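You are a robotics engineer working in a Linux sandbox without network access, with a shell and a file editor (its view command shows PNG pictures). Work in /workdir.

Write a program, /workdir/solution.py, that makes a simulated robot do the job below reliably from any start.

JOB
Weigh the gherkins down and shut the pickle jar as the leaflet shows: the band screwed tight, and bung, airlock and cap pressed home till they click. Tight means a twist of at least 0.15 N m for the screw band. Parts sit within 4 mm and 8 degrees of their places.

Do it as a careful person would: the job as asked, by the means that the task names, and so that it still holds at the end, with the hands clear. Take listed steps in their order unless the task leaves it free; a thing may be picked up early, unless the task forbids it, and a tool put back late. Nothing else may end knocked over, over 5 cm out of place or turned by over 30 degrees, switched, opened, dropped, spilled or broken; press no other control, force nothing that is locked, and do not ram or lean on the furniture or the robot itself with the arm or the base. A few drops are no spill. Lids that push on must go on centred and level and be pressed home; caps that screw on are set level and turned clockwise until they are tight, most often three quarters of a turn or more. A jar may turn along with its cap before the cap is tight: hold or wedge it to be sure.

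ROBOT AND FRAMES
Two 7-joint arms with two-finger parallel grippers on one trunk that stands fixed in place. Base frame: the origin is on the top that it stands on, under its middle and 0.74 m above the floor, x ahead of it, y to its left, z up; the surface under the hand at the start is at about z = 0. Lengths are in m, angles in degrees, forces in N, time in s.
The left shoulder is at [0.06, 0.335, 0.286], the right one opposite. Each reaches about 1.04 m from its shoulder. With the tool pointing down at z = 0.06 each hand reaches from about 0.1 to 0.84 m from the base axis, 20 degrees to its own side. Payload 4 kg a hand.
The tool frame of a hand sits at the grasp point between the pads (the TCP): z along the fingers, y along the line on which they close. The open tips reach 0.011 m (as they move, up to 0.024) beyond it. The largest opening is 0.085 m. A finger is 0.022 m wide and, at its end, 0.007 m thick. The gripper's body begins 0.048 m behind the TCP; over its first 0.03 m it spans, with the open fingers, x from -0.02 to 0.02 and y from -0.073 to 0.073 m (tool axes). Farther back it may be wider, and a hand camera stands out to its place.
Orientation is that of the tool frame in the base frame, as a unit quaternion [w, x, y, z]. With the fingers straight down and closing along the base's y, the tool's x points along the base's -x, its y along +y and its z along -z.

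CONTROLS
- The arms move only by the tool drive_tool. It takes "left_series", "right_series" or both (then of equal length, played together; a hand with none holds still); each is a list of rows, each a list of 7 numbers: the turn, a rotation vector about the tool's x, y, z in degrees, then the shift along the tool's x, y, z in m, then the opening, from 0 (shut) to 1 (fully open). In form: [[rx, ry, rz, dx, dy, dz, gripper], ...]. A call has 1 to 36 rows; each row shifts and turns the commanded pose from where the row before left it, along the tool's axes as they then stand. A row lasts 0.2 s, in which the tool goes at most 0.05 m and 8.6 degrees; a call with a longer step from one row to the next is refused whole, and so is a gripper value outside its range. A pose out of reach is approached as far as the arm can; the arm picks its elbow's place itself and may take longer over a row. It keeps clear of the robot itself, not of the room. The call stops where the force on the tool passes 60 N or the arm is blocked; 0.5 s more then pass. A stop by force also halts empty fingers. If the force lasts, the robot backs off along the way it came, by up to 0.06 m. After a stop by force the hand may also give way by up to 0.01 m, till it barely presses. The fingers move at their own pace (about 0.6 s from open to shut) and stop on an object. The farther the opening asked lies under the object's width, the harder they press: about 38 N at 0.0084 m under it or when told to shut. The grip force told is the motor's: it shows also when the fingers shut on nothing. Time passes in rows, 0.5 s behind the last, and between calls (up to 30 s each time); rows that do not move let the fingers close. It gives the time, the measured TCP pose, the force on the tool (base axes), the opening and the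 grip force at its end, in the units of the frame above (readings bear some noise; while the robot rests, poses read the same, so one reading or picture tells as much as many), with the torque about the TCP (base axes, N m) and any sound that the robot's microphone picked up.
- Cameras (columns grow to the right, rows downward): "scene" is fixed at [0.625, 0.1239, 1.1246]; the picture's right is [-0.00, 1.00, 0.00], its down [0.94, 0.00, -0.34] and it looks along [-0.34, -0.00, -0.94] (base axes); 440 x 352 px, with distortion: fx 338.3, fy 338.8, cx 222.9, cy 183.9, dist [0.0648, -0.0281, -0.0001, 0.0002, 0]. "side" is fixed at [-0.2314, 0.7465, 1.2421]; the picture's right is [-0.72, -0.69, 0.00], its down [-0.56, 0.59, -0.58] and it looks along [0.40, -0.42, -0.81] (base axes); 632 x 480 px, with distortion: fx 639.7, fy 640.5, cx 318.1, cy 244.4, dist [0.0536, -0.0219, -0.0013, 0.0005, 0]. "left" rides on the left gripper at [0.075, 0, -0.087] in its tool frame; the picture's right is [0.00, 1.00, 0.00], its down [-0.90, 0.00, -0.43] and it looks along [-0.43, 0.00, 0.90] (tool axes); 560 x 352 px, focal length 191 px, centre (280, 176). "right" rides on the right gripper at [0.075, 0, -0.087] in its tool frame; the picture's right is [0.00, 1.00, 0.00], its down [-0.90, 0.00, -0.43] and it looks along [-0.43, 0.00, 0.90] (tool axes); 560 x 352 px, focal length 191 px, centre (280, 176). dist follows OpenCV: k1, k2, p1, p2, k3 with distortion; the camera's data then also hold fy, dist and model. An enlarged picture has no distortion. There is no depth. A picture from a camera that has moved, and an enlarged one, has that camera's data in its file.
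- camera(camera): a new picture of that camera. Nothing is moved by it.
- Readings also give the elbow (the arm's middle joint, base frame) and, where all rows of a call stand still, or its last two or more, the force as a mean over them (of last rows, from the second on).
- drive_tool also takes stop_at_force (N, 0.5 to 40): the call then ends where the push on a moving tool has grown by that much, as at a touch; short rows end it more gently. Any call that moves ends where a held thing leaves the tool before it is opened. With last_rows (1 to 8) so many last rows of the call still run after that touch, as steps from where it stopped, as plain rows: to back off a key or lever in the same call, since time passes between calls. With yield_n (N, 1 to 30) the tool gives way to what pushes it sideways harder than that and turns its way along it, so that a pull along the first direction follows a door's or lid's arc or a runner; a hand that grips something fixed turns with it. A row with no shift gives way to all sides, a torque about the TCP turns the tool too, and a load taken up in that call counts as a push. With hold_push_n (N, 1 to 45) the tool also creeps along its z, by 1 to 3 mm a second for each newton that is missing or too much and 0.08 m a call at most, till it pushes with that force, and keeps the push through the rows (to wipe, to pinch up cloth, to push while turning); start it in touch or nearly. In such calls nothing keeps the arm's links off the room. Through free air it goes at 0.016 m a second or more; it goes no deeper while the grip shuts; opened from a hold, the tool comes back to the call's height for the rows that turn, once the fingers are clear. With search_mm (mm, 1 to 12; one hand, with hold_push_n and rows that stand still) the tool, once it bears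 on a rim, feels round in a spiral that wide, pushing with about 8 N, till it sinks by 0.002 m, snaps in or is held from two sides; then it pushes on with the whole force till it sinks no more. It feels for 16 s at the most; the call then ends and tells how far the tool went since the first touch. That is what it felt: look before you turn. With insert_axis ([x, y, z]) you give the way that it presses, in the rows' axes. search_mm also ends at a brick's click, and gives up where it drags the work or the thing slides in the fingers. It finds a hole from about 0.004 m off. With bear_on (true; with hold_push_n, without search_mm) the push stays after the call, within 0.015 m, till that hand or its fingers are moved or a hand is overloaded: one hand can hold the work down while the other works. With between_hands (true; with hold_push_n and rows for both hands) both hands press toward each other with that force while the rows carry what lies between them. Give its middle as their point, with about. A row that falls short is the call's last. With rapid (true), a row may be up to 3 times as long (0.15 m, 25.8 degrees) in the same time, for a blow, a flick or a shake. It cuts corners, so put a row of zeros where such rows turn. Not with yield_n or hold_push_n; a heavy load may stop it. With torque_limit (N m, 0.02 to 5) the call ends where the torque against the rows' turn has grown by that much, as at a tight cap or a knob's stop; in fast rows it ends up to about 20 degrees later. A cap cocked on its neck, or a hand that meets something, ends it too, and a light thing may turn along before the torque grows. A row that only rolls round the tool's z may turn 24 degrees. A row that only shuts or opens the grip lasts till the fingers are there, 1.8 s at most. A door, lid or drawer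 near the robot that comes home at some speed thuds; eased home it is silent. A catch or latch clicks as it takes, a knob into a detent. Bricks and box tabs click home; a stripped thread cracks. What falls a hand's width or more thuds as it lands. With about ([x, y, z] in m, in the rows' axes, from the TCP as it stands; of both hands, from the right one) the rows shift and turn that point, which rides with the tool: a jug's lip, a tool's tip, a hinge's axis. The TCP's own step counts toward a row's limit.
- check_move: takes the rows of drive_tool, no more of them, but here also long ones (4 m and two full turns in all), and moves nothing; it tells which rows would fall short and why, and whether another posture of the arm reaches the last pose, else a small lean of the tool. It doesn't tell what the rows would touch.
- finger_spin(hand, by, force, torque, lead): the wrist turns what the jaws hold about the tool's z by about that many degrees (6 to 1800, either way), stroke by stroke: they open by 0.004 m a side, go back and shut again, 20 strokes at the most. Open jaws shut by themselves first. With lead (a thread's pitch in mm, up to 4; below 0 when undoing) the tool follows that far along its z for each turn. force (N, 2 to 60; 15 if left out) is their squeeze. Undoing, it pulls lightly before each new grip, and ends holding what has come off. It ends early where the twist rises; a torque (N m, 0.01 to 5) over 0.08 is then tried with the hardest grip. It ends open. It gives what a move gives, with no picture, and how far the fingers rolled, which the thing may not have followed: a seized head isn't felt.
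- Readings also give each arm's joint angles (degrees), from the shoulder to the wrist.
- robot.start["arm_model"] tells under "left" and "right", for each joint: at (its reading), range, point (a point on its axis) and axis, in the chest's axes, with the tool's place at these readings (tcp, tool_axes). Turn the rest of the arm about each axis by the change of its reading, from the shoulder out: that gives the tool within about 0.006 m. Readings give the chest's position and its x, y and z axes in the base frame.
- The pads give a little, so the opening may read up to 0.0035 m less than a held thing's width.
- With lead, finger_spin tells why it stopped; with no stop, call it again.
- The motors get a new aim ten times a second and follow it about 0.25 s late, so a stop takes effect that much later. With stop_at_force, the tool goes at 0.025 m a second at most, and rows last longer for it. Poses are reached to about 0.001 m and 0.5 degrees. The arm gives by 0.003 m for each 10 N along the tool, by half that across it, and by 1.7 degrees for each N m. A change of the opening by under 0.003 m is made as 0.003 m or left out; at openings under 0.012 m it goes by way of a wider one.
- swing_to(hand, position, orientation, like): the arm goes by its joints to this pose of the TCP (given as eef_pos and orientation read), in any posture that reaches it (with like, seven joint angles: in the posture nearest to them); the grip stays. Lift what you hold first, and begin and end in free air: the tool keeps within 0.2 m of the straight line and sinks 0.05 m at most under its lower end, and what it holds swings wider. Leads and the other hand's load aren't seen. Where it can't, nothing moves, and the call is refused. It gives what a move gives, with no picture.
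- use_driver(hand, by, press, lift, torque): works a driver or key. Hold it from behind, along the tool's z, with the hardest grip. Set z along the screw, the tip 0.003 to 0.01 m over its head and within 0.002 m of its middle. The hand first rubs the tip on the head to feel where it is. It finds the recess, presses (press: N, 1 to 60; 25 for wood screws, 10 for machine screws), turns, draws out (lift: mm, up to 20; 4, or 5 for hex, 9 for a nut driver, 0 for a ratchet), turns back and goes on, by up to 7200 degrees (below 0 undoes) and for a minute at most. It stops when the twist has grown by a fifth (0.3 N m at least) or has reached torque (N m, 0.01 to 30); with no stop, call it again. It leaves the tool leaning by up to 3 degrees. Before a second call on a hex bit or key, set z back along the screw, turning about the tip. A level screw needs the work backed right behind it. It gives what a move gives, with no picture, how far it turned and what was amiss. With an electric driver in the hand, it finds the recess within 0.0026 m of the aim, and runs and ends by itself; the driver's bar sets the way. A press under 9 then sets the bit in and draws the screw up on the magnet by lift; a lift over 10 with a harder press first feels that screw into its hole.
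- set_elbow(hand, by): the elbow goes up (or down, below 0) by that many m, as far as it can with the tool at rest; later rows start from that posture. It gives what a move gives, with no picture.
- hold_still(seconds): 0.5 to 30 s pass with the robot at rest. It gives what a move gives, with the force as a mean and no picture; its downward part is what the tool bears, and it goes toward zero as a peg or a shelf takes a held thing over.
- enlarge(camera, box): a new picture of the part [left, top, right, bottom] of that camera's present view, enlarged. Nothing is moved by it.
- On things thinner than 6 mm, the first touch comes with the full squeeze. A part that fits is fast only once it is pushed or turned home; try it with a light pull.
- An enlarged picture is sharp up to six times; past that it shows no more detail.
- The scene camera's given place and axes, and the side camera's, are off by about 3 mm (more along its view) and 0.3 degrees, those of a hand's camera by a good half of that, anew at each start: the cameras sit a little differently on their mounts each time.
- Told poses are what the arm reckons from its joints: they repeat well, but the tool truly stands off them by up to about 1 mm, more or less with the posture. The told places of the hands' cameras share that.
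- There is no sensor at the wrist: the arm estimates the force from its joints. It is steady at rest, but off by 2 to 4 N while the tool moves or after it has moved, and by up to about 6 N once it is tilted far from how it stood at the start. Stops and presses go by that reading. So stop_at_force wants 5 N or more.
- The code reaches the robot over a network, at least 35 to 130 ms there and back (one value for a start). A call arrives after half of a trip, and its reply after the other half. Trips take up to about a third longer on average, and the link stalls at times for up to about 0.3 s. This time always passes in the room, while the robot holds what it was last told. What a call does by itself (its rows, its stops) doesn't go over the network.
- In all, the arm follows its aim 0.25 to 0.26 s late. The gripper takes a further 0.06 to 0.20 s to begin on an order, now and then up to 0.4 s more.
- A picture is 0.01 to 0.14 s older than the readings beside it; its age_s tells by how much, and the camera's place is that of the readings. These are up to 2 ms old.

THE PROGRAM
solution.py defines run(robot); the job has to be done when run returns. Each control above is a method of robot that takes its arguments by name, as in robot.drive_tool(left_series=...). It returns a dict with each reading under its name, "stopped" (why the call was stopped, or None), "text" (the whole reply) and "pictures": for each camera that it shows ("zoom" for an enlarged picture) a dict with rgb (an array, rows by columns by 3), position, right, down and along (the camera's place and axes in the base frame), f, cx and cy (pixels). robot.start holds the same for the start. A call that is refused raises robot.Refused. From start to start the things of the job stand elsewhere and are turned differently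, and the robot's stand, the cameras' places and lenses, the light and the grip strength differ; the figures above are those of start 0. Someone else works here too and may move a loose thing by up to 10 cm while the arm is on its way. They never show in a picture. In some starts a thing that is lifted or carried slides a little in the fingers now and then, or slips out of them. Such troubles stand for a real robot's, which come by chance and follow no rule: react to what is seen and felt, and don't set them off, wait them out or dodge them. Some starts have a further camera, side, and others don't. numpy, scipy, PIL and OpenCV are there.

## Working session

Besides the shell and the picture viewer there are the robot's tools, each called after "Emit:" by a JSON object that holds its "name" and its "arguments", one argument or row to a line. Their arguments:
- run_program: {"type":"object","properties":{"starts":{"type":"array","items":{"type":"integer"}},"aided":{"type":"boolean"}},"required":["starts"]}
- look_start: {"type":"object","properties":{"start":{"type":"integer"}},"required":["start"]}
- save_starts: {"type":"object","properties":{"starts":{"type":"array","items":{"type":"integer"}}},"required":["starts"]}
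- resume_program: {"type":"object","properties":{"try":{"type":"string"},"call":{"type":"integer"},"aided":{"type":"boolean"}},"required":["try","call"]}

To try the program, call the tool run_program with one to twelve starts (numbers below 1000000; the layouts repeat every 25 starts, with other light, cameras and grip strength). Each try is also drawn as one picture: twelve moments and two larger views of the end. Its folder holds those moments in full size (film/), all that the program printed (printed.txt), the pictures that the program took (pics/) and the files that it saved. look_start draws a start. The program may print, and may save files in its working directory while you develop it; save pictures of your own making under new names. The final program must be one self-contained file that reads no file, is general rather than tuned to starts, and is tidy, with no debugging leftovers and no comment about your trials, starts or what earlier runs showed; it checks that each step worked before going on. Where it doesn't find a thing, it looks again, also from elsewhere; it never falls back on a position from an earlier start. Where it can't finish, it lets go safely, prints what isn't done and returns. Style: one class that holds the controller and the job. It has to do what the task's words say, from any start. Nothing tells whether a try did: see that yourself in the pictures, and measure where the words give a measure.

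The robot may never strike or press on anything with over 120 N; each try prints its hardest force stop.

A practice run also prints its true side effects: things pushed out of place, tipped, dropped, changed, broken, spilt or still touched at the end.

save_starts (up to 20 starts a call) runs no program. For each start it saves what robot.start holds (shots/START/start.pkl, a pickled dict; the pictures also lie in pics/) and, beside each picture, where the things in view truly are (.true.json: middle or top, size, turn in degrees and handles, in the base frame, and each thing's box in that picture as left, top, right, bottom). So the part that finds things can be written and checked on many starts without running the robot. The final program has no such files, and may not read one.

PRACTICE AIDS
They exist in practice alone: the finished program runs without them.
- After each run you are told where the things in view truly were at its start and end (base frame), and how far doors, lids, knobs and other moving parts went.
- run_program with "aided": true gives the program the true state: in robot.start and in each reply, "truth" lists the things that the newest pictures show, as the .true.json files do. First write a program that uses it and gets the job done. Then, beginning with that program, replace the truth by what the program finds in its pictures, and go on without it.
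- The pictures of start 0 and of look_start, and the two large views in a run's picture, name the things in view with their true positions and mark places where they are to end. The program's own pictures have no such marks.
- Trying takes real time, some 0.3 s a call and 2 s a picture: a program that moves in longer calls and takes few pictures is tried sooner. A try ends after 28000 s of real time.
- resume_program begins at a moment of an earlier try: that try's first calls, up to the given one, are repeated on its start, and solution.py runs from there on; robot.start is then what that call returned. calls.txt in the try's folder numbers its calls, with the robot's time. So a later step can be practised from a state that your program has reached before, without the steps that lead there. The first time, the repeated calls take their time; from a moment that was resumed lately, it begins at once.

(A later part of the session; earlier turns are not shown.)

```bash
cd /workdir; sed -n 1,520p src/e_job.py
```

```text
# ---------------------------------------------------------------- the job

class PickleJarJob:
    """Finds the parts with the hand cameras and fits them to the jar one by one, checking each."""

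    def __init__(self, robot):
        self.robot = robot
        self.readings = dict(robot.start)
        self.opening = dict.fromkeys(HANDS, FULL_OPENING)
        self.camera_error = dict.fromkeys(HANDS, np.eye(4))
        self.tint = dict.fromkeys(HANDS, 0.0)
        self.clicks = 0
        self.loose = {}      # poses of the things on the table
        self.built = {}      # poses of the jar and of the parts on it
        self.held = None     # the part being carried, with its pose in the tool frame
        self.dropped = set()
        self.done = []
        self.gherkins = 0.0

    # ------------------------------------------------------------ moving

    def call(self, control, **arguments):
        reply = getattr(self.robot, control)(**arguments)
        self.readings.update(reply)
        heard = [row for row in reply["text"].splitlines() if row.startswith("heard")]
        self.clicks += sum(row.count("snap") + row.count("click") for row in heard)
        if self.held and "left the tool" in (reply["stopped"] or ""):
            self.lose()
        return reply

    def lose(self):
        """Notes where the part has slipped out of the hand, and breaks off what was being done with it."""
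        held, self.held = self.held, None
        self.loose[held.name] = self.tool(held.hand) @ held.pose
        self.dropped.add(held.name)
        raise InterruptedError(f"the {held.name} slipped out of the hand")

    def tool(self, hand):
        pose = shift(*self.readings[hand + "_eef_pos"])
        pose[:3, :3] = Rotation.from_quat(np.roll(self.readings[hand + "_orientation"], -1)).as_matrix()
        return pose

    def joints(self, hand):
        return np.array(self.readings[hand + "_joint angles"]) * JOINT_SIGNS[hand]

    def force(self, hand):
        return np.array(self.readings[hand + "_wrist_force"])

    def drive(self, hand, steps, **options):
        """Runs steps, each a shift and a rotation vector in the tool's axes; tells whether all of them ran."""
        rows = [[*np.roll(step, 3).tolist(), min(self.opening[hand] / FULL_OPENING, 1.0)] for step in steps]
        return not any(self.call("drive_tool", **{hand + "_series": rows[first:first + 36]}, **options)["stopped"]
                       for first in range(0, len(rows), 36))

    def move(self, hand, goal, pace=0.02, **options):
        poses = [self.tool(hand), *line(self.tool(hand), goal, pace)]
        return self.drive(hand, [between(a, b) for a, b in zip(poses, poses[1:])], **options)

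    def grip(self, hand, opening):
        self.opening[hand] = float(opening)
        if not self.drive(hand, [np.zeros(6)]):
            self.drive(hand, [np.zeros(6)])

    def settle(self, hand, goal):
        """Goes to a pose nearby and corrects what the arm has left over."""
        for _ in range(4):
            free = self.move(hand, goal, 0.004, stop_at_force=10)
            left = between(self.tool(hand), goal)
            if not free or (apart(self.tool(hand), goal) < 0.25 * MM and np.linalg.norm(left[3:]) < 0.4):
                break

    def feel(self, hand, goal, force=6):
        """Goes gently toward a pose until there or until something stays in the way; gives the way left."""
        left = np.inf
        for _ in range(6):
            before = left
            free = self.move(hand, goal, 0.002, stop_at_force=force)
            left = np.linalg.norm(between(self.tool(hand), goal)[:3])
            if free or before - left < 0.5 * MM:
                break
        return left

    def swing(self, hand, joints, splits=3):
        """Turns all joints evenly to a posture, in legs where the tool would stray far; tells whether it got there."""
        tools = arm_frames(hand, np.linspace(self.joints(hand), joints, 15))[2]
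        way = tools[:, :3, 3]
        stray = np.linalg.norm(way - np.linspace(way[0], way[-1], len(way)), axis=1).max()
        if not splits or (stray < 0.15 and way[:, 2].min() > way[[0, -1], 2].min() - 0.03):
            turn = np.roll(Rotation.from_matrix(tools[-1, :3, :3]).as_quat(), 1)
            with suppress(self.robot.Refused):
                if self.call("swing_to", hand=hand, position=way[-1].tolist(), orientation=turn.tolist(),
                             like=(joints * JOINT_SIGNS[hand]).tolist())["stopped"]:
                    raise RuntimeError(f"the {hand} arm was stopped on its way")
                return True
        halfway = (self.joints(hand) + joints) / 2
        return splits > 0 and self.swing(hand, halfway, splits - 1) and self.swing(hand, joints, splits - 1)

    # ------------------------------------------------------------ keeping clear

    def clearance(self, hand, opening=None, ignore=None, loaded=True, fingers=True, other_arm=PARKED):
        """A function that gives, for postures of an arm, the narrowest gap to anything around."""
        carried = hand_balls(self.opening[hand] if opening is None else opening)
        near_table = np.arange(len(carried)) < PAD_BALLS
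        if not fingers:
            keep = carried[:, 2] < -0.025
            carried, near_table = carried[keep], near_table[keep]
        if loaded and self.held and self.held.hand == hand:
            load = apply(self.held.pose, CLOUDS[kind_of(self.held.name)][::2])
            carried = np.vstack([carried, np.c_[load, np.full(len(load), 0.002)]])
            near_table = np.r_[near_table, np.ones(len(load), bool)]
        things = {**self.loose, **self.built}
        points = np.vstack([[0, 0, -1]] + [apply(pose, CLOUDS[kind_of(name)])
                                           for name, pose in things.items() if name != ignore])
        tree = cKDTree(points)
        other, other_radii = arm_balls(OTHER[hand], other_arm, hand_balls(FULL_OPENING)[PAD_BALLS - 1:])
        walls = []
        if "leaflet" in things:
            facing = heading(things["leaflet"][:, 1])
            normals = rot(2, [facing, 90 * round(facing / 90)])[:, :3, 0]
            walls += [(normal, normal @ things["leaflet"][:3, 3] + 0.125) for normal in normals]
            walls += [(normal, max(least, (points @ normal).max() + 0.04))
                      for normal, least in zip(np.array([[1, 0, 0], [0, 1, 0], [0, -1, 0]]), (1.0, 0.6, 0.6))]

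        def gaps(joints):
            centres, radii = arm_balls(hand, joints, carried)
            x, y, z = np.moveaxis(centres, -1, 0)

            def column(axis, radius, top):
                beside, above = np.hypot(x - axis[0], y - axis[1]) - radius, z - top
                return np.hypot(np.maximum(beside, 0), np.maximum(above, 0))

            on_hand = np.arange(len(radii)) < len(carried)
            gap = np.min([
                z + 0.012 * np.r_[near_table, np.zeros(len(radii) - len(carried))],
                tree.query(centres, distance_upper_bound=0.12)[0] - 0.001,
                column((0, 0), 0.056, 0.11), column((np.minimum(0.025 - 0.25 * z, 0), 0), 0.035, 2.0),
                column(SHOULDER[OTHER[hand]], 0.07, 0.36), np.where(on_hand, column(SHOULDER[hand], 0.063, 0.34), 1),
                (np.linalg.norm(centres[:, :, None] - other[0], axis=3) - other_radii).min(2) - 0.03,
                *(limit - centres @ normal for normal, limit in walls)], 0)
            return (gap - radii).min(1)

        return gaps

    def route(self, hand, goal, room):
        """Postures that lead to a goal posture and keep this much room, except near the ends; else None."""
        gaps = self.clearance(hand, other_arm=self.joints(OTHER[hand]))
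        nodes = np.array([self.joints(hand), goal, *detours(hand, self.joints(hand)), *detours(hand, goal)])
        ends, end_gaps = arm_frames(hand, nodes[:2])[2][:, :3, 3], gaps(nodes[:2])

        def passable(joints):
            distance = np.linalg.norm(arm_frames(hand, joints)[2][:, None, :3, 3] - ends, axis=2)
            return gaps(joints) >= np.minimum((end_gaps - 0.002 + 4 * room * distance).min(1), room)

        def span(a, b):
            return np.abs((nodes[a] - nodes[b]) * [1, 1, 1, 1, 0.5, 0.5, 0.2]).max()

        queue, unreached = [(0.0, 0.0, [0])], set(np.flatnonzero(passable(nodes)))
        while queue:
            _, length, way = heapq.heappop(queue)
            if way[-1] not in unreached:
                continue
            if len(way) > 1:
                leg = np.linspace(nodes[way[-2]], nodes[way[-1]], int(span(*way[-2:]) / 1.2) + 3)
                if not (passable(leg[::5]).all() and passable(leg).all()):
                    continue
            if way[-1] == 1:
                return nodes[way[1:]]
            unreached.remove(way[-1])
            for node in unreached:
                longer = length + span(way[-1], node) + 15
                heapq.heappush(queue, (longer + span(node, 1) + 15 * (node != 1), longer, way + [node]))
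        return None

    def reach(self, hand, joints):
        """Takes an arm to a posture by a free route; tells whether there was one."""
        for room in (0.03, 0.012):
            way = self.route(hand, joints, room)
            if way is not None and all(self.swing(hand, posture) for posture in way):
                return True
        return False

    def park(self, hand):
        if np.abs(self.joints(hand) - PARKED)[:6].max() > 3:
            wrist = np.clip(self.joints(hand)[6], -90, 90)
            if not self.reach(hand, np.r_[PARKED[:6], wrist]):
                raise RuntimeError(f"the {hand} arm has no free way back")

    def travel(self, hand, goal):
        """Parks the other arm and takes the tool to a pose; tells whether there was a free route."""
        self.park(OTHER[hand])
        return self.reach(hand, arm_joints(hand, goal))

    def easiest(self, hand, tools, costs=0.0, gap=0.004, **options):
        """Indices and costs of the sequences of tool poses that an arm can follow clear of things, best first."""
        costs = costs + strain(hand, tools).max(1) + 0.01 * np.abs(
            arm_joints(hand, tools[:, 0]) - self.joints(hand)).max(1)
        joints = arm_joints(hand, tools)
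        costs[np.abs(np.diff(joints, axis=1)).max((1, 2), initial=0) > 60] = np.inf
        able = np.flatnonzero(costs < np.inf)
        if len(able):
            gaps = self.clearance(hand, **options)(joints[able].reshape(-1, 7)).reshape(len(able), -1).min(1)
            costs[able] += 400 * np.maximum(gap + 0.012 - gaps, 0)
            able = able[gaps > gap]
        able = able[np.argsort(costs[able])]
        return able, costs[able]

    # ------------------------------------------------------------ looking

    def own_model(self, hand):
        """What may hide things from a hand's camera: the robot itself."""
        model = POST + hand_model(self.tool(hand), self.readings[hand + "_opening"])
        return model + [link for side in HANDS for link in arm_model(side, self.joints(side))]

    def load_model(self, hand, fuller=0.045):
        """The part in a hand; the soft bung is a little fuller than the opening between the fingers."""
        if not self.held or self.held.hand != hand:
            return []
        squash = np.eye(4)
        if self.held.name == "bung":
            squash[1, 1] = np.clip(self.readings[hand + "_opening"] / self.held.width + fuller, 0.3, 1)
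        return [(SHAPES[kind_of(self.held.name)], self.tool(hand) @ squash @ self.held.pose)]

    def enlarge(self, hand, box):
        picture = self.call("enlarge", camera=hand, box=[int(round(edge)) for edge in box])["pictures"]["zoom"]
        return untinted(make_view(picture, self.camera_error[hand]), self.tint[hand])

    def hand_camera(self, hand):
        return SimpleNamespace(pose=self.tool(hand) @ CAMERA_MOUNT, lens=HAND_LENS, size=HAND_PICTURE)

    def zoom(self, hand, points, margin):
        """A still, enlarged view of some points and a margin around them, without the robot."""
        self.call("hold_still", seconds=0.5)
        pixels = project(self.hand_camera(hand), points[:, None] + margin * np.r_[np.eye(3), -np.eye(3)])
        whole = np.array(HAND_PICTURE)
        low, high = np.clip(pixels.min((0, 1)), 0, whole), np.clip(pixels.max((0, 1)), 0, whole)
        half = whole * np.clip(((high - low) / whole).max(), 0.17, 1) / 2
        middle = np.clip((low + high) / 2, half, whole - half)
        return without(self.enlarge(hand, [*(middle - half), *(middle + half)]), self.own_model(hand), 1)

    def wide_views(self, hand):
        self.call("hold_still", seconds=0.5)
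        return [without(self.enlarge(hand, box), self.own_model(hand), 1)
                for box in ([0, 8, 300, 197], [260, 8, 560, 197])]

    def calibrate(self, hand):
        """Finds a camera's tint from the table and its seat on the mount from the open pads; tells whether it could."""
        self.call("hold_still", seconds=0.5)
        self.camera_error[hand], self.tint[hand] = np.eye(4), 0.0
        self.tint[hand] = table_tint(without(self.enlarge(hand, [0, 0, *HAND_PICTURE]), self.own_model(hand)))
        view = self.enlarge(hand, [172, 172, 388, 308])
        motion, support = fit([view], [(OPEN_PADS, self.tool(hand))], view.pose, (2, 2, 2, 0.08, 0.08, 0.08))
        if support > 0.6:
            self.camera_error[hand] = np.linalg.inv(motion @ view.pose) @ view.pose
        return support > 0.6

    def survey_views(self, stations, calibrating=False):
        views = []
        for hand in HANDS:
            uncalibrated = calibrating
            for x, y, z, forward in stations:
                camera = shift(x, y * np.sign(SHOULDER[hand][1]), z) @ rot(1, -forward) @ rot(2, 180) @ TOOL_DOWN
                if self.travel(hand, camera @ shift(*-CAMERA_MOUNT[:3, 3])):
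                    uncalibrated = uncalibrated and not self.calibrate(hand)
                    views += self.wide_views(hand)
        return views

    def look_at(self, hand, target, radius, tools, distances, slant_cost=0.15):
        """Takes a camera, turned as in one of these tool poses, to where it sees a level circle best."""
        camera = self.hand_camera(hand)
        hiding = hand_model(self.tool(hand), self.readings[hand + "_opening"]) + self.load_model(hand)
        clear = cv2.erode(1 - cover(camera, hiding), np.ones((9, 9)), borderValue=0)
        aims = np.array([(u, v, 1) for u in range(130, 431, 30) for v in range(40, 221, 20)])
        aims = aims @ np.linalg.inv(HAND_LENS).T
        aims = (np.multiply.outer(distances, aims / np.linalg.norm(aims, axis=1, keepdims=True))).reshape(-1, 3)
        poses, costs = [], []
        for tool in tools:
            axes = (tool @ CAMERA_MOUNT)[:3, :3]
            seen = (aims[:, None] + (circle(target, radius) - target[:3, 3]) @ axes) @ HAND_LENS.T
            share = sample(clear, seen[..., :2] / np.maximum(seen[..., 2:], 0.01)).mean(1)
            rays = aims @ axes.T
            lengths = np.linalg.norm(rays, axis=1)
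            cost = 40 * (1 - share) + slant_cost * np.degrees(np.arccos(-rays[:, 2] / lengths)) + 60 * lengths
            for best in np.argsort(cost)[:max(300 // len(tools), 6)]:
                pose = tool.copy()
                pose[:3, 3] = target[:3, 3] - rays[best] - tool[:3, :3] @ CAMERA_MOUNT[:3, 3]
                poses.append(pose)
                costs.append(cost[best])
        self.park(OTHER[hand])
        order, _ = self.easiest(hand, np.array(poses)[:, None], np.array(costs), gap=0.015)
        return any(self.travel(hand, poses[index]) for index in order[:5])

    def candidates(self, views, name, rests, middle=(0.5, 0.0), half=(0.56, 0.64), pitch=0.002, floor=0.0):
        """Places on the table, or on a level of the jar, where these views may show a thing, as (score, pose)."""
        kind = kind_of(name)
        known = [(MASKS[kind_of(other)], pose) for other, pose in {**self.loose, **self.built}.items()
                 if other != name and (kind, other) != ("seal", "cross") and (not floor or kind_of(other) == kind)]
        views = [without(view, known) for view in views]
        found = [(score * (0.85 if index else 1), pose) for index, rest in enumerate(rests)
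                 for score, pose in spot(views, kind, rest, middle, half, pitch, floor)]

        def possible(pose):
            if floor:
                return apart(pose @ shift(*MIDDLES[kind]), self.built["jar"]) < 0.066
            along, behind, _ = apply(np.linalg.inv(self.loose["leaflet"]) @ pose, MIDDLES[kind])
            return behind < (-0.1 if abs(along) < 0.222 else 0.09)

        return sorted((place for place in found if possible(place[1])), key=itemgetter(0), reverse=True)

    def survey(self):
        """Looks over the table, from more places if need be, until everything is found."""
        views = []
        for stations, strictness in zip(SURVEYS, STRICTNESS):
            views += self.survey_views(stations, calibrating=not views)
            self.loose, self.built = {}, {}
            score, leaflet = spot_leaflet(views)
            missing = ["leaflet"]
            if score > strictness * LEAST_SCORE["leaflet"]:
                self.loose["leaflet"] = leaflet
                missing = []
                for name in SEARCH_ORDER:
                    found = self.candidates(views, name, RESTS[kind_of(name)][:1])
                    if found and found[0][0] > strictness * LEAST_SCORE[kind_of(name)]:
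                        (self.built if name == "jar" else self.loose)[name] = found[0][1]
                    else:
                        missing.append(name)
            if not missing:
                return
        if {"leaflet", "jar"} & set(missing):
            raise RuntimeError(f"the {missing[0]} was not found")

    def search(self, name, doubted):
        """Looks for a lost part near its last place, then all over the table; doubted places count for less."""
        kind, last, views = kind_of(name), self.loose.pop(name, None), []

        def odds(pose):
            nearness = 0 if last is None else np.exp(-(apart(pose, last) / 0.2) ** 2)
            return (1 + nearness) * 0.4 ** sum(middles_apart(kind, pose, place) < 0.02 for place in doubted)

        for stations, strictness in ((None, 1), *zip(SURVEYS, STRICTNESS)):
            if stations:
                views += self.survey_views(stations)
            elif last is not None:
                hand = self.watch(shift(*last[:3, 3]), 0.13, (0.34, 0.42))
                views += self.wide_views(hand) if hand else []
            found = [(score * odds(pose), pose) for score, pose in self.candidates(views, name, RESTS[kind])]
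            score, pose = max(found, key=itemgetter(0), default=(0, None))
            if score > strictness * LEAST_SCORE[kind]:
                self.loose[name] = pose
                return
        raise RuntimeError(f"the {name} was not found within reach")

    def find_fallen(self, name):
        """Looks for a part that has fallen: in and on the jar if that was near, else on the table."""
        self.dropped.add(name)
        kind, top = kind_of(name), shift(*self.built["jar"][:2, 3], JAR_LEVELS[0])
        hand = apart(self.loose[name], top) < 0.15 and self.watch(top, 0.08, (0.2, 0.24, 0.28))
        if hand:
            view = self.zoom(hand, circle(top, 0.08), 0.02)
            fits = [found for floor in JAR_LEVELS[:1 if "lid" in self.built else 2]
                    for found in self.leaning_fits(view, name, top[:2, 3], floor)]
            pose = best_fit(view, kind, [found for found in fits if found[1] > 0.6 and coloured(view, kind, found[0])])
            if pose is not None:
                self.loose[name] = pose
                return
        self.search(name, [])

    def watch(self, place, radius, distances):
        """Takes the nearest camera to where it sees a level circle; gives its hand, or None."""
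        tools = [spin @ rot(1, tilt) @ TOOL_DOWN for spin in spins(12) for tilt in (0, -20, -40)]
        for hand in sorted(HANDS, key=lambda side: np.linalg.norm(SHOULDER[side] - place[:3, 3])):
            self.park(OTHER[hand])
            self.grip(hand, FULL_OPENING)
            if self.look_at(hand, place, radius, tools, distances):
                return hand
        return None

    def leaning_fits(self, view, name, middle, floor):
        """Poses and supports of a fallen part that may lean on something near a point, in any way."""
        kind = kind_of(name)
        for _, pose in self.candidates([view], name, TUMBLES[kind], middle, (0.1, 0.1), 0.002, floor)[:30]:
            for doubt in ((4, 4, 8, 10, 10, 10), (2, 2, 4, 4, 4, 4)):
                pose, support = refine(view, kind, pose, doubt)
            if lowest(kind, pose) > (0.12 if floor else -0.003):
                yield pose, 0.9 * support

    def measure(self, hand, name):
        """Takes a close look at a loose part and corrects its pose; tells whether it is there."""
        kind, pose, fallen = kind_of(name), self.loose[name], name in self.dropped
        middle, floor = apply(pose, MIDDLES[kind]), lowest(kind, pose) * (pose[2, 3] > 0.1)
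        view = self.zoom(hand, apply(pose, SHAPES[kind].corners), 0.035 if fallen else 0.022)

        def fitted(guess):
            turn = 7 * (kind in KEYED or lying(guess))
            return refine(view, kind, guess, (4, 4, 4, 5, 5, 0) if kind == "seal" else (4, 4, 0.5, 0.3, 0.3, turn))

        fits = [fitted(pose)]
        if fits[0][1] < 0.75 or fallen:
            guesses = [guess for rest in RESTS[kind]
                       for _, guess in self.candidates([view], name, [rest], middle, (0.1, 0.1), 0.001, floor)[:2]]
            guesses += [swivel(apply(guess, MIDDLES[kind]), 180) @ guess
                        for guess in [pose, *guesses[::2]] if lying(guess)]
            fits += map(fitted, guesses)
        if fallen:
            fits += self.leaning_fits(view, name, middle, floor)
        pose = best_fit(view, kind, fits)
        if pose is not None:
            self.loose[name] = pose
        return pose is not None

    def measure_hold(self):
        """Checks that the part is still in the hand, and whether it has stayed, sunk or slid in any other way."""
        hand, kind = self.held.hand, kind_of(self.held.name)
        view = self.zoom(hand, apply(self.tool(hand) @ self.held.pose, SHAPES[kind].corners), 0.01)
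        view = heightened(view) if kind == "cup" else view
        tool = self.tool(hand)
        if self.readings[hand + "_opening"] < 0.3 * self.held.width or self.readings[hand + "_gripper_force"] < 1:
            self.lose()
        soft = kind == "bung"
        models = [self.load_model(hand, fuller) for fuller in ((0.02, 0.045, 0.07) if soft else (0,))]
        pads = tool @ shift(z=0.015)
        plumb = pads @ rot(1, heading(-tool[2, [2, 0]]))
        motion, support = np.eye(4), 0.24
        for frame, doubt, lead in ((pads, (1, 0.4, 0.4, 0.4, 0.6, 0.7), 0.06),
                                   (plumb, (0.4, 0.4, 4, 0.4, 1, 0.7), 0.02),
                                   (pads, (1.2 if soft else 5, 0.4, 5, 0.6, 8, 1), 0.06)):
            found = max((fit([view], model, frame, doubt) for model in models), key=itemgetter(1))
            if found[1] > support + lead:
                motion, support = found
        self.held.pose = np.linalg.inv(tool) @ motion @ tool @ self.held.pose

    def landmarks(self):
        """The parts by which the jar's place is best seen now, and the circle that takes them in."""
        names = list(self.built)
        if "lid" in names:
            names = [name for name in ("band", "lid", "bung")[:2 if "cup" in names else 3] if name in names]
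        return names, shift(*self.built["jar"][:2, 3], 0.18 if "lid" in names else 0.172)

    def sight(self, view, doubt):
        """Corrects the place of the jar, with all that is on it; tells whether it was seen."""
        names, top = self.landmarks()
        if "cup" in self.built:
            view = without(view, [(SHAPES["cup"], self.built["cup"])])
        model = [(SHAPES[kind_of(name)], self.built[name]) for name in names]
        motion, support = fit([heightened(view) if "jar" in names else view], model, top, doubt)
        if support < LEAST_SUPPORT:
            return False
        self.built = {name: motion @ pose for name, pose in self.built.items()}
        if "band" in names and "cup" not in self.built:
            name = names[-1]
            around = without(view, [(SHAPES["band"], self.built["band"])])
            pose, support = refine(around, name, self.built[name], (1.2, 1.2, 0, 0, 0, 0))
            if support > 0.7:
                self.built[name] = pose
        self.built = {name: shift(z=-motion[2, 3]) @ pose for name, pose in self.built.items()}
        return True

    def sight_jar(self, hand, tool):
        """Looks at the jar past the hand, turned as it will be there, and follows the jar if it has been moved."""
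        for distances in ((0.17, 0.2, 0.24, 0.28), (0.3, 0.34), (0.22, 0.26), (0.36, 0.42)):
            names, top = self.landmarks()
            if not self.look_at(hand, top, 0.06, [tool], distances):
                continue
            view = without(self.zoom(hand, circle(top, 0.066), 0.012), self.load_model(hand))
            if self.sight(view, (3, 3, 0.5, 0, 0, 3 * ("band" in names))):
                if len(self.built) == 1:
                    self.gherkins = gherkin_heading(view, self.built["jar"])
                return
            kind = next(name for name in ("band", "lid", "seal", "grid", "jar") if name in self.built)
            views = [without(view, self.load_model(hand)) for view in self.wide_views(hand)]
            score, pose = spot(views, kind, RESTS[kind][0], top[:2, 3], (0.2, 0.2), 0.002, self.built[kind][2, 3])[0]
            if score > LEAST_SCORE[kind]:
                turn = heading(pose[:, 0]) - heading(self.built[kind][:, 0]) if kind == "band" else 0
                motion = shift(*pose[:2, 3]) @ rot(2, wrap(turn, 180)) @ shift(*-self.built[kind][:2, 3])
                self.built = {name: motion @ pose for name, pose in self.built.items()}
        raise RuntimeError("the jar could not be made out")

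    # ------------------------------------------------------------ taking and setting down

    def seats(self, name):
        """The poses in which a part is home on the jar."""
        seat = SEATS[kind_of(name)]
        centre = shift(*self.built[seat.on][:2, 3], seat.home)
        if kind_of(name) != "weight":
            return centre @ spins()
        sides = centre @ rot(2, self.gherkins) @ spins(2) @ shift(x=0.001)
        taken = [pose for other, pose in self.built.items() if kind_of(other) == "weight"]
        return np.array([side for side in sides if all(side[:, 0] @ pose[:, 0] < 0 for pose in taken)])

    def over_seat(self, name, pose):
        return apart(pose, self.seats(name)[0]) < 0.006 and lean(pose) < 20

    def seat_choices(self, hand, name, hold, width):
        """The seats that a hand can set a part in, with their costs, best first."""
        seat = SEATS[kind_of(name)]
        tools = self.seats(name) @ np.linalg.inv(hold)
        tools = np.stack([shift(z=up) @ tools for up in (0, seat.entry - seat.home + 0.03)], 1)
        costs = np.maximum(12 - joint_room(arm_joints(hand, tools)).min(1), 0) * 2
        return self.easiest(hand, tools, costs, opening=width + 0.01, loaded=False, fingers=False)

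    def grasp_choices(self, name, pose):
        """The ways to take a part that lies in this pose, as (cost, hand, grasp), best first."""
        grasps = GRASPS[kind_of(name)]
        tools = pose @ grasps.tool
        tools = np.stack([tools, tools @ shift(z=-0.025), tools @ shift(z=-STAND_OFF), shift(z=0.03) @ tools], 1)
        tips = tip_height(tools[:, 0], grasps.width)
        behind_lip = (name == "seal") & (0.1 < tips) & (tips < SEATS["seal"].entry)
        scraping = (lean(pose) > 20) & (tips < 0.0008)
        choices = []
        for hand in HANDS:
            for width in np.unique(grasps.width):
                costs = np.where((grasps.width == width) & ~behind_lip & ~scraping, grasps.cost, np.inf)
                able, costs = self.easiest(hand, tools, costs, gap=0.001, opening=width + GRASP_ROOM, ignore=name,
                                           fingers=pose[2, 3] < 0.1)
                choices += [(cost, hand, grasp) for grasp, cost in zip(able, costs)]
        return sorted(choices)

    def plan(self, name, choices):
        """Of these ways to take a part, the best that also lets it be fitted, as (cost, hand, grasp)."""
```

```bash
cd /workdir; sed -n 520,910p src/e_job.py
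```

```text
        """Of these ways to take a part, the best that also lets it be fitted, as (cost, hand, grasp)."""
        grasps = GRASPS[kind_of(name)]
        plans = []
        for cost, hand, grasp in [choice for choice in choices if grasps.fits[choice[2]]][:60]:
            if len(plans) >= 12 or (plans and cost > min(plans)[0]):
                break
            _, costs = self.seat_choices(hand, name, np.linalg.inv(grasps.tool[grasp]), grasps.width[grasp])
            plans += [(cost + costs[0], hand, grasp)] if len(costs) else []
        return min(plans, default=None)

    def pick(self, name):
        """Takes a loose part after a close look; tells whether the grasp lets it be fitted."""
        grasps, doubted, barred, seen, misses = GRASPS[kind_of(name)], [], [], False, 0
        for _ in range(24):
            if name not in self.loose:
                self.search(name, doubted)
            choices = [choice for choice in self.grasp_choices(name, self.loose[name]) if choice[1:] not in barred]
            if (misses or not choices) and self.over_seat(name, self.loose[name]):
                raise InterruptedError(f"the {name} could not be taken off the jar")
            if not choices or misses == 4:
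                doubted.append(self.loose[name])
                self.search(name, doubted)
                barred, seen, misses = [], False, 0
                continue
            plan = self.plan(name, choices)
            _, hand, grasp = plan or choices[0]
            goal = self.loose[name] @ grasps.tool[grasp]
            offset = between(self.tool(hand), goal @ shift(z=-STAND_OFF))
            near = seen and np.linalg.norm(offset[:3]) < 0.04 and np.linalg.norm(offset[3:]) < 35
            self.grip(hand, grasps.width[grasp] + GRASP_ROOM if near else FULL_OPENING)
            if not self.travel(hand, goal @ shift(z=-STAND_OFF)):
                barred.append((hand, grasp))
            elif not near:
                seen = self.measure(hand, name)
                misses = misses if seen else 4
            elif self.take(hand, name, goal, grasps.width[grasp]):
                return plan is not None
            else:
                barred.append((hand, grasp))
                seen, misses = False, misses + 1
        raise RuntimeError(f"the {name} could not be picked up")

    def close_on(self, hand, goal, width, soft=False):
        """Goes down to a grasp and shuts the fingers; backs out and says so unless they hold what was meant."""
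        self.move(hand, goal @ shift(z=-0.03), stop_at_force=8)
        if self.feel(hand, goal) < 0.0025:
            self.grip(hand, width - 0.01 if soft else 0)
            narrower = width - self.readings[hand + "_opening"]
            if -0.003 < narrower < (0.0095 if soft else 0.0045) and self.readings[hand + "_gripper_force"] > 1.5:
                return True
            self.grip(hand, width + GRASP_ROOM)
        self.move(hand, goal @ shift(z=-STAND_OFF))
        return False

    def take(self, hand, name, goal, width):
        """Grasps a loose part and lifts it; tells whether it was there."""
        if not self.close_on(hand, goal, width, soft=name == "bung"):
            return False
        lay = self.loose.pop(name)
        missed = between(self.tool(hand), goal) * [1, 0, 1, 0, 1, 0]
        self.held = SimpleNamespace(hand=hand, name=name, width=width, taken=self.tool(hand),
                                    pose=screw(missed) @ np.linalg.inv(goal) @ lay)
        self.move(hand, shift(z=0.03) @ self.tool(hand), 0.01)
        self.measure_hold()
        return True

    def let_go(self, room):
        """Opens the hand a little and backs it out; gives the pose in which the part was left."""
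        hand, kind = self.held.hand, kind_of(self.held.name)
        pose = self.tool(hand) @ self.held.pose
        width, self.held = self.held.width, None
        self.grip(hand, self.readings[hand + "_opening"] - 0.002)
        self.grip(hand, width + room)
        sideways = kind == "cup" or lying(pose)
        away = self.tool(hand) @ shift(z=-0.05) if sideways else shift(z=0.05) @ self.tool(hand)
        self.move(hand, away, 0.01)
        return pose

    def free_places(self, rest):
        """Poses in which the held part can be laid on the table, resting in one way, easiest first."""
        hand, kind = self.held.hand, kind_of(self.held.name)
        spots = np.vstack([circle(shift(*self.built["jar"][:2, 3]), radius) for radius in (0.17, 0.21, 0.25, 0.29)])
        others = cKDTree(np.vstack([apply(pose, CLOUDS[kind_of(other)])[:, :2]
                                    for other, pose in {**self.loose, **self.built}.items()]))
        room = others.query(spots[:, :2])[0] - RADII[kind]
        costs = np.where((room > 0.005) & (spots[:, 0] > 0.14), 300 * np.maximum(0.04 - room, 0), np.inf)
        poses = np.array([shift(*place) @ spin @ rest for place in spots for spin in spins(12)])
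        tools = poses @ np.linalg.inv(self.held.pose)
        costs = np.where(tip_height(tools, self.held.width) > -0.004, np.repeat(costs, 12), np.inf)
        order, _ = self.easiest(hand, np.stack([shift(z=up) @ tools for up in (0.005, 0.05)], 1), costs, gap=0.001,
                                opening=self.held.width + GRASP_ROOM)
        return poses[order]

    def set_down(self, pose):
        """Lays the held part down in a pose; tells whether it got there."""
        hand, name = self.held.hand, self.held.name
        goal = pose @ np.linalg.inv(self.held.pose)
        if not self.travel(hand, shift(z=0.05) @ goal):
            return False
        if self.feel(hand, shift(z=-0.002) @ goal) > 0.009:
            self.move(hand, shift(z=0.05) @ goal)
            self.measure_hold()
            return False
        self.let_go(0.02 if name == "cup" else GRASP_ROOM)
        self.loose[name] = pose
        return True

    def put_aside(self, for_regrasp):
        """Lays the part on a free spot, for a regrasp on one that it can be fitted from; else back where it was."""
        name = self.held.name
        for rest, _, _ in RESTS[kind_of(name)]:
            if lying(rest) and kind_of(name) not in KEYED:
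                self.held.pose = min(self.held.pose @ spins(72), key=lambda hold: (rest @ np.linalg.inv(hold))[2, 2])
            poses = self.free_places(rest)[:80:4]
            plans = [self.plan(name, self.grasp_choices(name, pose)) if for_regrasp else (0,) for pose in poses]
            if any(self.set_down(poses[index]) for _, index in sorted(
                    (plan[0], index) for index, plan in enumerate(plans) if plan)):
                return
        if not self.set_down(self.held.taken @ self.held.pose):
            raise RuntimeError(f"there is no free place for the {name}")

    # ------------------------------------------------------------ fitting

    def foot(self):
        """Height of the held part's foot."""
        return (self.tool(self.held.hand) @ self.held.pose)[2, 3]

    def push_down(self, hand, **how):
        self.drive(hand, np.zeros((8, 6)), insert_axis=(-self.tool(hand)[2, :3]).tolist(), **how)
        self.ease_off(hand)

    def lower(self, name):
        """Sets the held part into its seat; tells whether it has gone in."""
        hand, seat = self.held.hand, SEATS[kind_of(name)]
        for aside in ((0, 0), (0, 0), (1, 0), (-0.5, 0.9), (-0.5, -0.9)):
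            order, _ = self.seat_choices(hand, name, self.held.pose, self.held.width)
            if not len(order):
                return False

            def tool_at(height):
                offset = shift(aside[0] * MM, aside[1] * MM, height - seat.home)
                return offset @ self.seats(name)[order[0]] @ np.linalg.inv(self.held.pose)

            self.sight_jar(hand, tool_at(seat.entry))
            if not self.travel(hand, tool_at(seat.entry + 0.025)):
                return False
            self.measure_hold()
            self.move(hand, tool_at(seat.entry + 0.012), stop_at_force=10)
            self.settle(hand, tool_at(seat.entry + 0.005))
            touched = self.feel(hand, tool_at(seat.home - 0.004)) > 0.0017
            if name == "bung" and seat.landed < self.foot() < seat.entry:
                self.push_down(hand, hold_push_n=28)
            if name in FELT_IN and seat.landed < self.foot() < seat.entry + 0.002:
                self.push_down(hand, hold_push_n=18, search_mm=3)
            if touched and self.foot() < seat.landed:
                return True
            self.move(hand, tool_at(seat.entry + 0.025), 0.01)
            self.measure_hold()
        return False

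    def inspect(self, hand, name, expected):
        """Looks at a part that was left on the jar; gives its pose, or None if it is not there."""
        kind = kind_of(name)
        self.grip(hand, FULL_OPENING)
        centre = shift(*expected[:2, 3], max(expected[2, 3], 0.172))
        tools = [self.tool(hand)] if lean(self.tool(hand)) > 145 else spins(12) @ TOOL_DOWN
        for distances in ((0.16, 0.19, 0.22), (0.26, 0.3)):
            if self.look_at(hand, centre, 0.066, tools, distances):
                view = self.zoom(hand, circle(centre, 0.066), 0.01)
                if kind not in ("seal", "lid", "band"):
                    self.sight(without(view, [(SHAPES[kind], expected)]), (1, 1, 0.5, 0, 0, 1 * ("band" in self.built)))
                pose, support = refine(view, kind, expected, (2, 2, 2, 2, 2, 3 * (kind in KEYED)))
                if support > LEAST_SUPPORT and coloured(view, kind, pose):
                    return pose
            tools = spins(12) @ TOOL_DOWN
        return None

    def sits(self, name, pose):
        """Whether a part in this pose is level and as deep and as central in its seat as it has to be."""
        seat = SEATS[kind_of(name)]
        seats = self.seats(name)
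        nearest = seats[np.argmax(seats[:, :, 0] @ pose[:, 0])]
        turned = abs(wrap(heading(pose[:, 0]) - heading(nearest[:, 0]))) if kind_of(name) == "weight" else 0
        if name == "seal" and circle(pose, 0.057)[:, 2].max() > seat.home + 0.0023:
            return False
        return apart(pose, nearest) < 0.003 and lean(pose) < 4 and turned < 5 and pose[2, 3] < seat.home + 0.003

    def ease_off(self, hand):
        """Takes up the arm's give after a push from above."""
        up = 0.2 * MM * max(self.force(hand)[2], 0) * self.tool(hand)[2, :3]
        self.drive(hand, [[*up, 0, 0, 0]] * 2)

    def press(self, hand, name, clicks):
        """Presses a push fit with the finger tips, and turns it a little while it will not click.

        Tells whether it has clicked since this count of clicks, and is felt at its proper height.
        """
        face, opening, height, width = PUSH_FITS[name]
        seats = self.seats(name)
        tools = seats @ shift(z=face) @ TOOL_DOWN @ shift(z=-tip_reach(opening))
        order, _ = self.easiest(hand, np.stack([shift(z=0.02) @ tools, tools, tools @ rot(2, 30)], 1),
                                opening=opening, fingers=False)
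        if not len(order) or not self.travel(hand, shift(z=0.025) @ tools[order[0]]):
            return False
        goal = tools[order[0]]
        for attempt in range(13):
            if attempt:
                self.grip(hand, width + GRASP_ROOM)
                if not self.close_on(hand, seats[order[0]] @ pinch(shift(z=height), width, 0), width, name == "bung"):
                    break
                self.move(hand, self.tool(hand) @ rot(2, 30))
                self.grip(hand, width + 0.012)
                self.move(hand, shift(z=0.025) @ goal)
            self.grip(hand, opening)
            self.move(hand, shift(z=0.016) @ goal, stop_at_force=8)
            on_top = 0.0005 < self.feel(hand, shift(z=-0.004) @ goal) < 0.017
            for push in PUSHES:
                if on_top and (push == PUSHES[0] or self.clicks == clicks):
                    self.drive(hand, np.zeros((8, 6)), hold_push_n=push)
            self.ease_off(hand)
            down = abs(self.tool(hand)[2, 3] - goal[2, 3]) < 0.003
            self.move(hand, shift(z=0.025) @ goal, 0.01)
            if self.clicks > clicks or not on_top:
                return on_top and down
        return False

    def finish(self, hand, name, left, clicks):
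        """Presses a part that was left on the jar home, or looks how it lies; tells whether it is in its place."""
        seat = SEATS[kind_of(name)]
        expected = shift(*left[:2, 3], seat.home) @ rot(2, heading(left[:, 0]))
        self.loose[name] = shift(z=seat.landed - seat.home) @ expected
        if name in PUSH_FITS and self.press(hand, name, clicks):
            pose = self.seats(name)[0]
        else:
            pose = self.inspect(hand, name, expected)
            if pose is None:
                self.find_fallen(name)
                return False
            if (name in PUSH_FITS and self.clicks == clicks) or not self.sits(name, pose):
                self.loose[name] = pose
                return False
        del self.loose[name]
        self.built[name] = shift(*pose[:2, 3], seat.home) @ rot(2, heading(pose[:, 0]))
        return True

    def recover(self, name):
        """Finds a part again that has slipped out of the hand; tells whether it has fallen into its place."""
        fallen = self.loose.pop(name)
        hand = min(HANDS, key=lambda side: np.linalg.norm(self.tool(side)[:3, 3] - fallen[:3, 3]))
        if self.tool(hand)[2, 3] < 0.07 or apart(fallen, self.built["jar"]) < 0.1:
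            self.move(hand, shift(z=0.06) @ self.tool(hand), stop_at_force=10)
        if not self.over_seat(name, fallen):
            self.loose[name] = shift(*fallen[:2, 3])
            self.find_fallen(name)
            fallen = self.loose[name]
        return self.over_seat(name, fallen) and self.finish(hand, name, fallen, self.clicks)

    def try_part(self, name):
        """Picks a part up, sets it in its seat and checks it; tells whether it is in its place."""
        clicks = self.clicks
        if not self.pick(name) or not self.lower(name):
            self.put_aside(for_regrasp=True)
            return False
        hand = self.held.hand
        left = self.let_go(RELEASE_ROOM.get(kind_of(name), 0.012))
        return self.finish(hand, name, left, clicks)

    def fit_part(self, name):
        for _ in range(8):
            try:
                if self.try_part(name):
                    return
            except InterruptedError:
                if self.recover(name):
                    return
        raise RuntimeError(f"the {name} would not go into its place")

    def plan_stroke(self):
        """The hand, the grasp on a lug and the angle of the longest clockwise stroke of the band."""
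        grasps = [spin @ pinch(shift(0.062, 0, 0.03) @ flip, 0.012, 0) for spin in spins(2) for flip in spins(2)]
        strokes = []
        for hand in HANDS:
            gaps = self.clearance(hand, opening=0.03, fingers=False)
            for grasp in grasps:
                tools = self.built["band"] @ rot(2, -np.arange(-10, 240, 10)) @ grasp
                joints = arm_joints(hand, tools)
                able = (joint_room(joints) > 3) & (gaps(joints) > 0.01)
                able &= joint_room(arm_joints(hand, shift(z=STAND_OFF) @ tools)) > 0
                able[1:] &= np.abs(np.diff(joints, axis=0)).max(1) < 60
                angle = 10 * np.argmin(np.r_[able, False]) - 20
                moving = np.abs(self.joints(hand) - PARKED)[:6].max() > 3
                strokes.append((angle + 100 * moving * (angle > 60), angle, hand, grasp))
        return max(strokes, key=itemgetter(0))[1:]

    def twist(self, hand, most, lightly, running):
        """Turns the held band clockwise along its thread; gives the angle and whether it became tight.

        Unless lightly, the hand bears down on the band, which holds the jar fast on the table. running gathers
        the torques that the band takes while it runs free.
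        """
        centre, start = self.built["band"][:3, 3], self.tool(hand)
        bearing = {} if lightly else {"hold_push_n": 30}

        def torque():
            arm = self.tool(hand)[:3, 3] - centre
            return np.cross(arm, self.force(hand))[2] + self.readings[hand + "_wrist_torque"][2]

        self.drive(hand, np.zeros((8 if bearing else 1, 6)), **bearing)
        running.append(torque())
        turned, high = 0, 0
        while (turned < most or high) and high < 2:
            angle = 2 if high else 8 if lightly else 5
            sink = BAND_LEAD * angle / 720 * lightly
            step = between(start, shift(z=-sink) @ swivel(centre, -angle / 2) @ start)
            free = self.drive(hand, [step, step], **bearing)
            turned += angle
            high = high + 1 if not free or torque() - np.median(running[-25:]) > TIGHT_TWIST else 0
            running += [] if high else [torque()]
        self.ease_off(hand)
        if high:
            self.move(hand, swivel(centre, 1.5) @ self.tool(hand))
        return (heading(start[:, 1]) - heading(self.tool(hand)[:, 1]) + 20) % 360 - 20, high > 0

    def tighten(self):
        """Screws the band down stroke by stroke until the twist rises, and checks that it has sunk."""
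        turned, running = 0, []
        for _ in range(14):
            most, hand, grasp = self.plan_stroke()
            if most < 20 or not self.travel(hand, shift(z=0.05) @ self.built["band"] @ grasp):
                break
            self.grip(hand, 0.026)
            tight = False
            if self.close_on(hand, self.built["band"] @ grasp, 0.012):
                lightly = turned < 80
                angle, tight = self.twist(hand, min(most, 120) if lightly else most, lightly, running)
                turned += angle
                self.built["band"] = shift(z=-BAND_LEAD * angle / 360) @ self.built["band"] @ rot(2, -angle)
                self.grip(hand, 0.024)
                self.move(hand, shift(z=0.05) @ self.tool(hand), 0.01)
            pose = self.inspect(hand, "band", self.built["band"])
            if pose is None:
                self.sight_jar(hand, self.tool(hand))
                continue
            drift = shift(*(pose - self.built["band"])[:2, 3])
            self.built = {name: drift @ place for name, place in self.built.items()}
            self.built["band"] = shift(*pose[:3, 3]) @ rot(2, heading(pose[:, 0]))
            if tight and not lightly and pose[2, 3] < BAND_DOWN and lean(pose) < 3:
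                return
        raise RuntimeError("the band could not be screwed tight")

    # ------------------------------------------------------------ the whole job

    def work(self):
        for hand in HANDS:
            if not self.swing(hand, PARKED):
                self.park(hand)
            self.grip(hand, FULL_OPENING)
        self.survey()
        for name in STEPS:
            self.fit_part(name)
            if name == "band":
                self.tighten()
            self.done.append(name)

    def unload(self):
        """Lays down what is still held; failing that, lowers it till it touches and lets go there."""
        if not self.held:
            return
        try:
            self.put_aside(for_regrasp=False)
        except (RuntimeError, self.robot.Refused):
            self.feel(self.held.hand, shift(z=-max(self.foot(), 0) - 0.02) @ self.tool(self.held.hand))
            self.let_go(GRASP_ROOM)

    def run(self):
        for task in (self.work, self.unload, *(partial(self.park, hand) for hand in HANDS)):
            try:
                task()
            except (RuntimeError, InterruptedError, self.robot.Refused) as trouble:
                print("Stopped:", trouble)
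        left = [name for name in STEPS if name not in self.done]
        print("Not done: " + ", ".join(left) if left else "The gherkins are weighed down and the jar is shut.")


def run(robot):
    PickleJarJob(robot).run()
```

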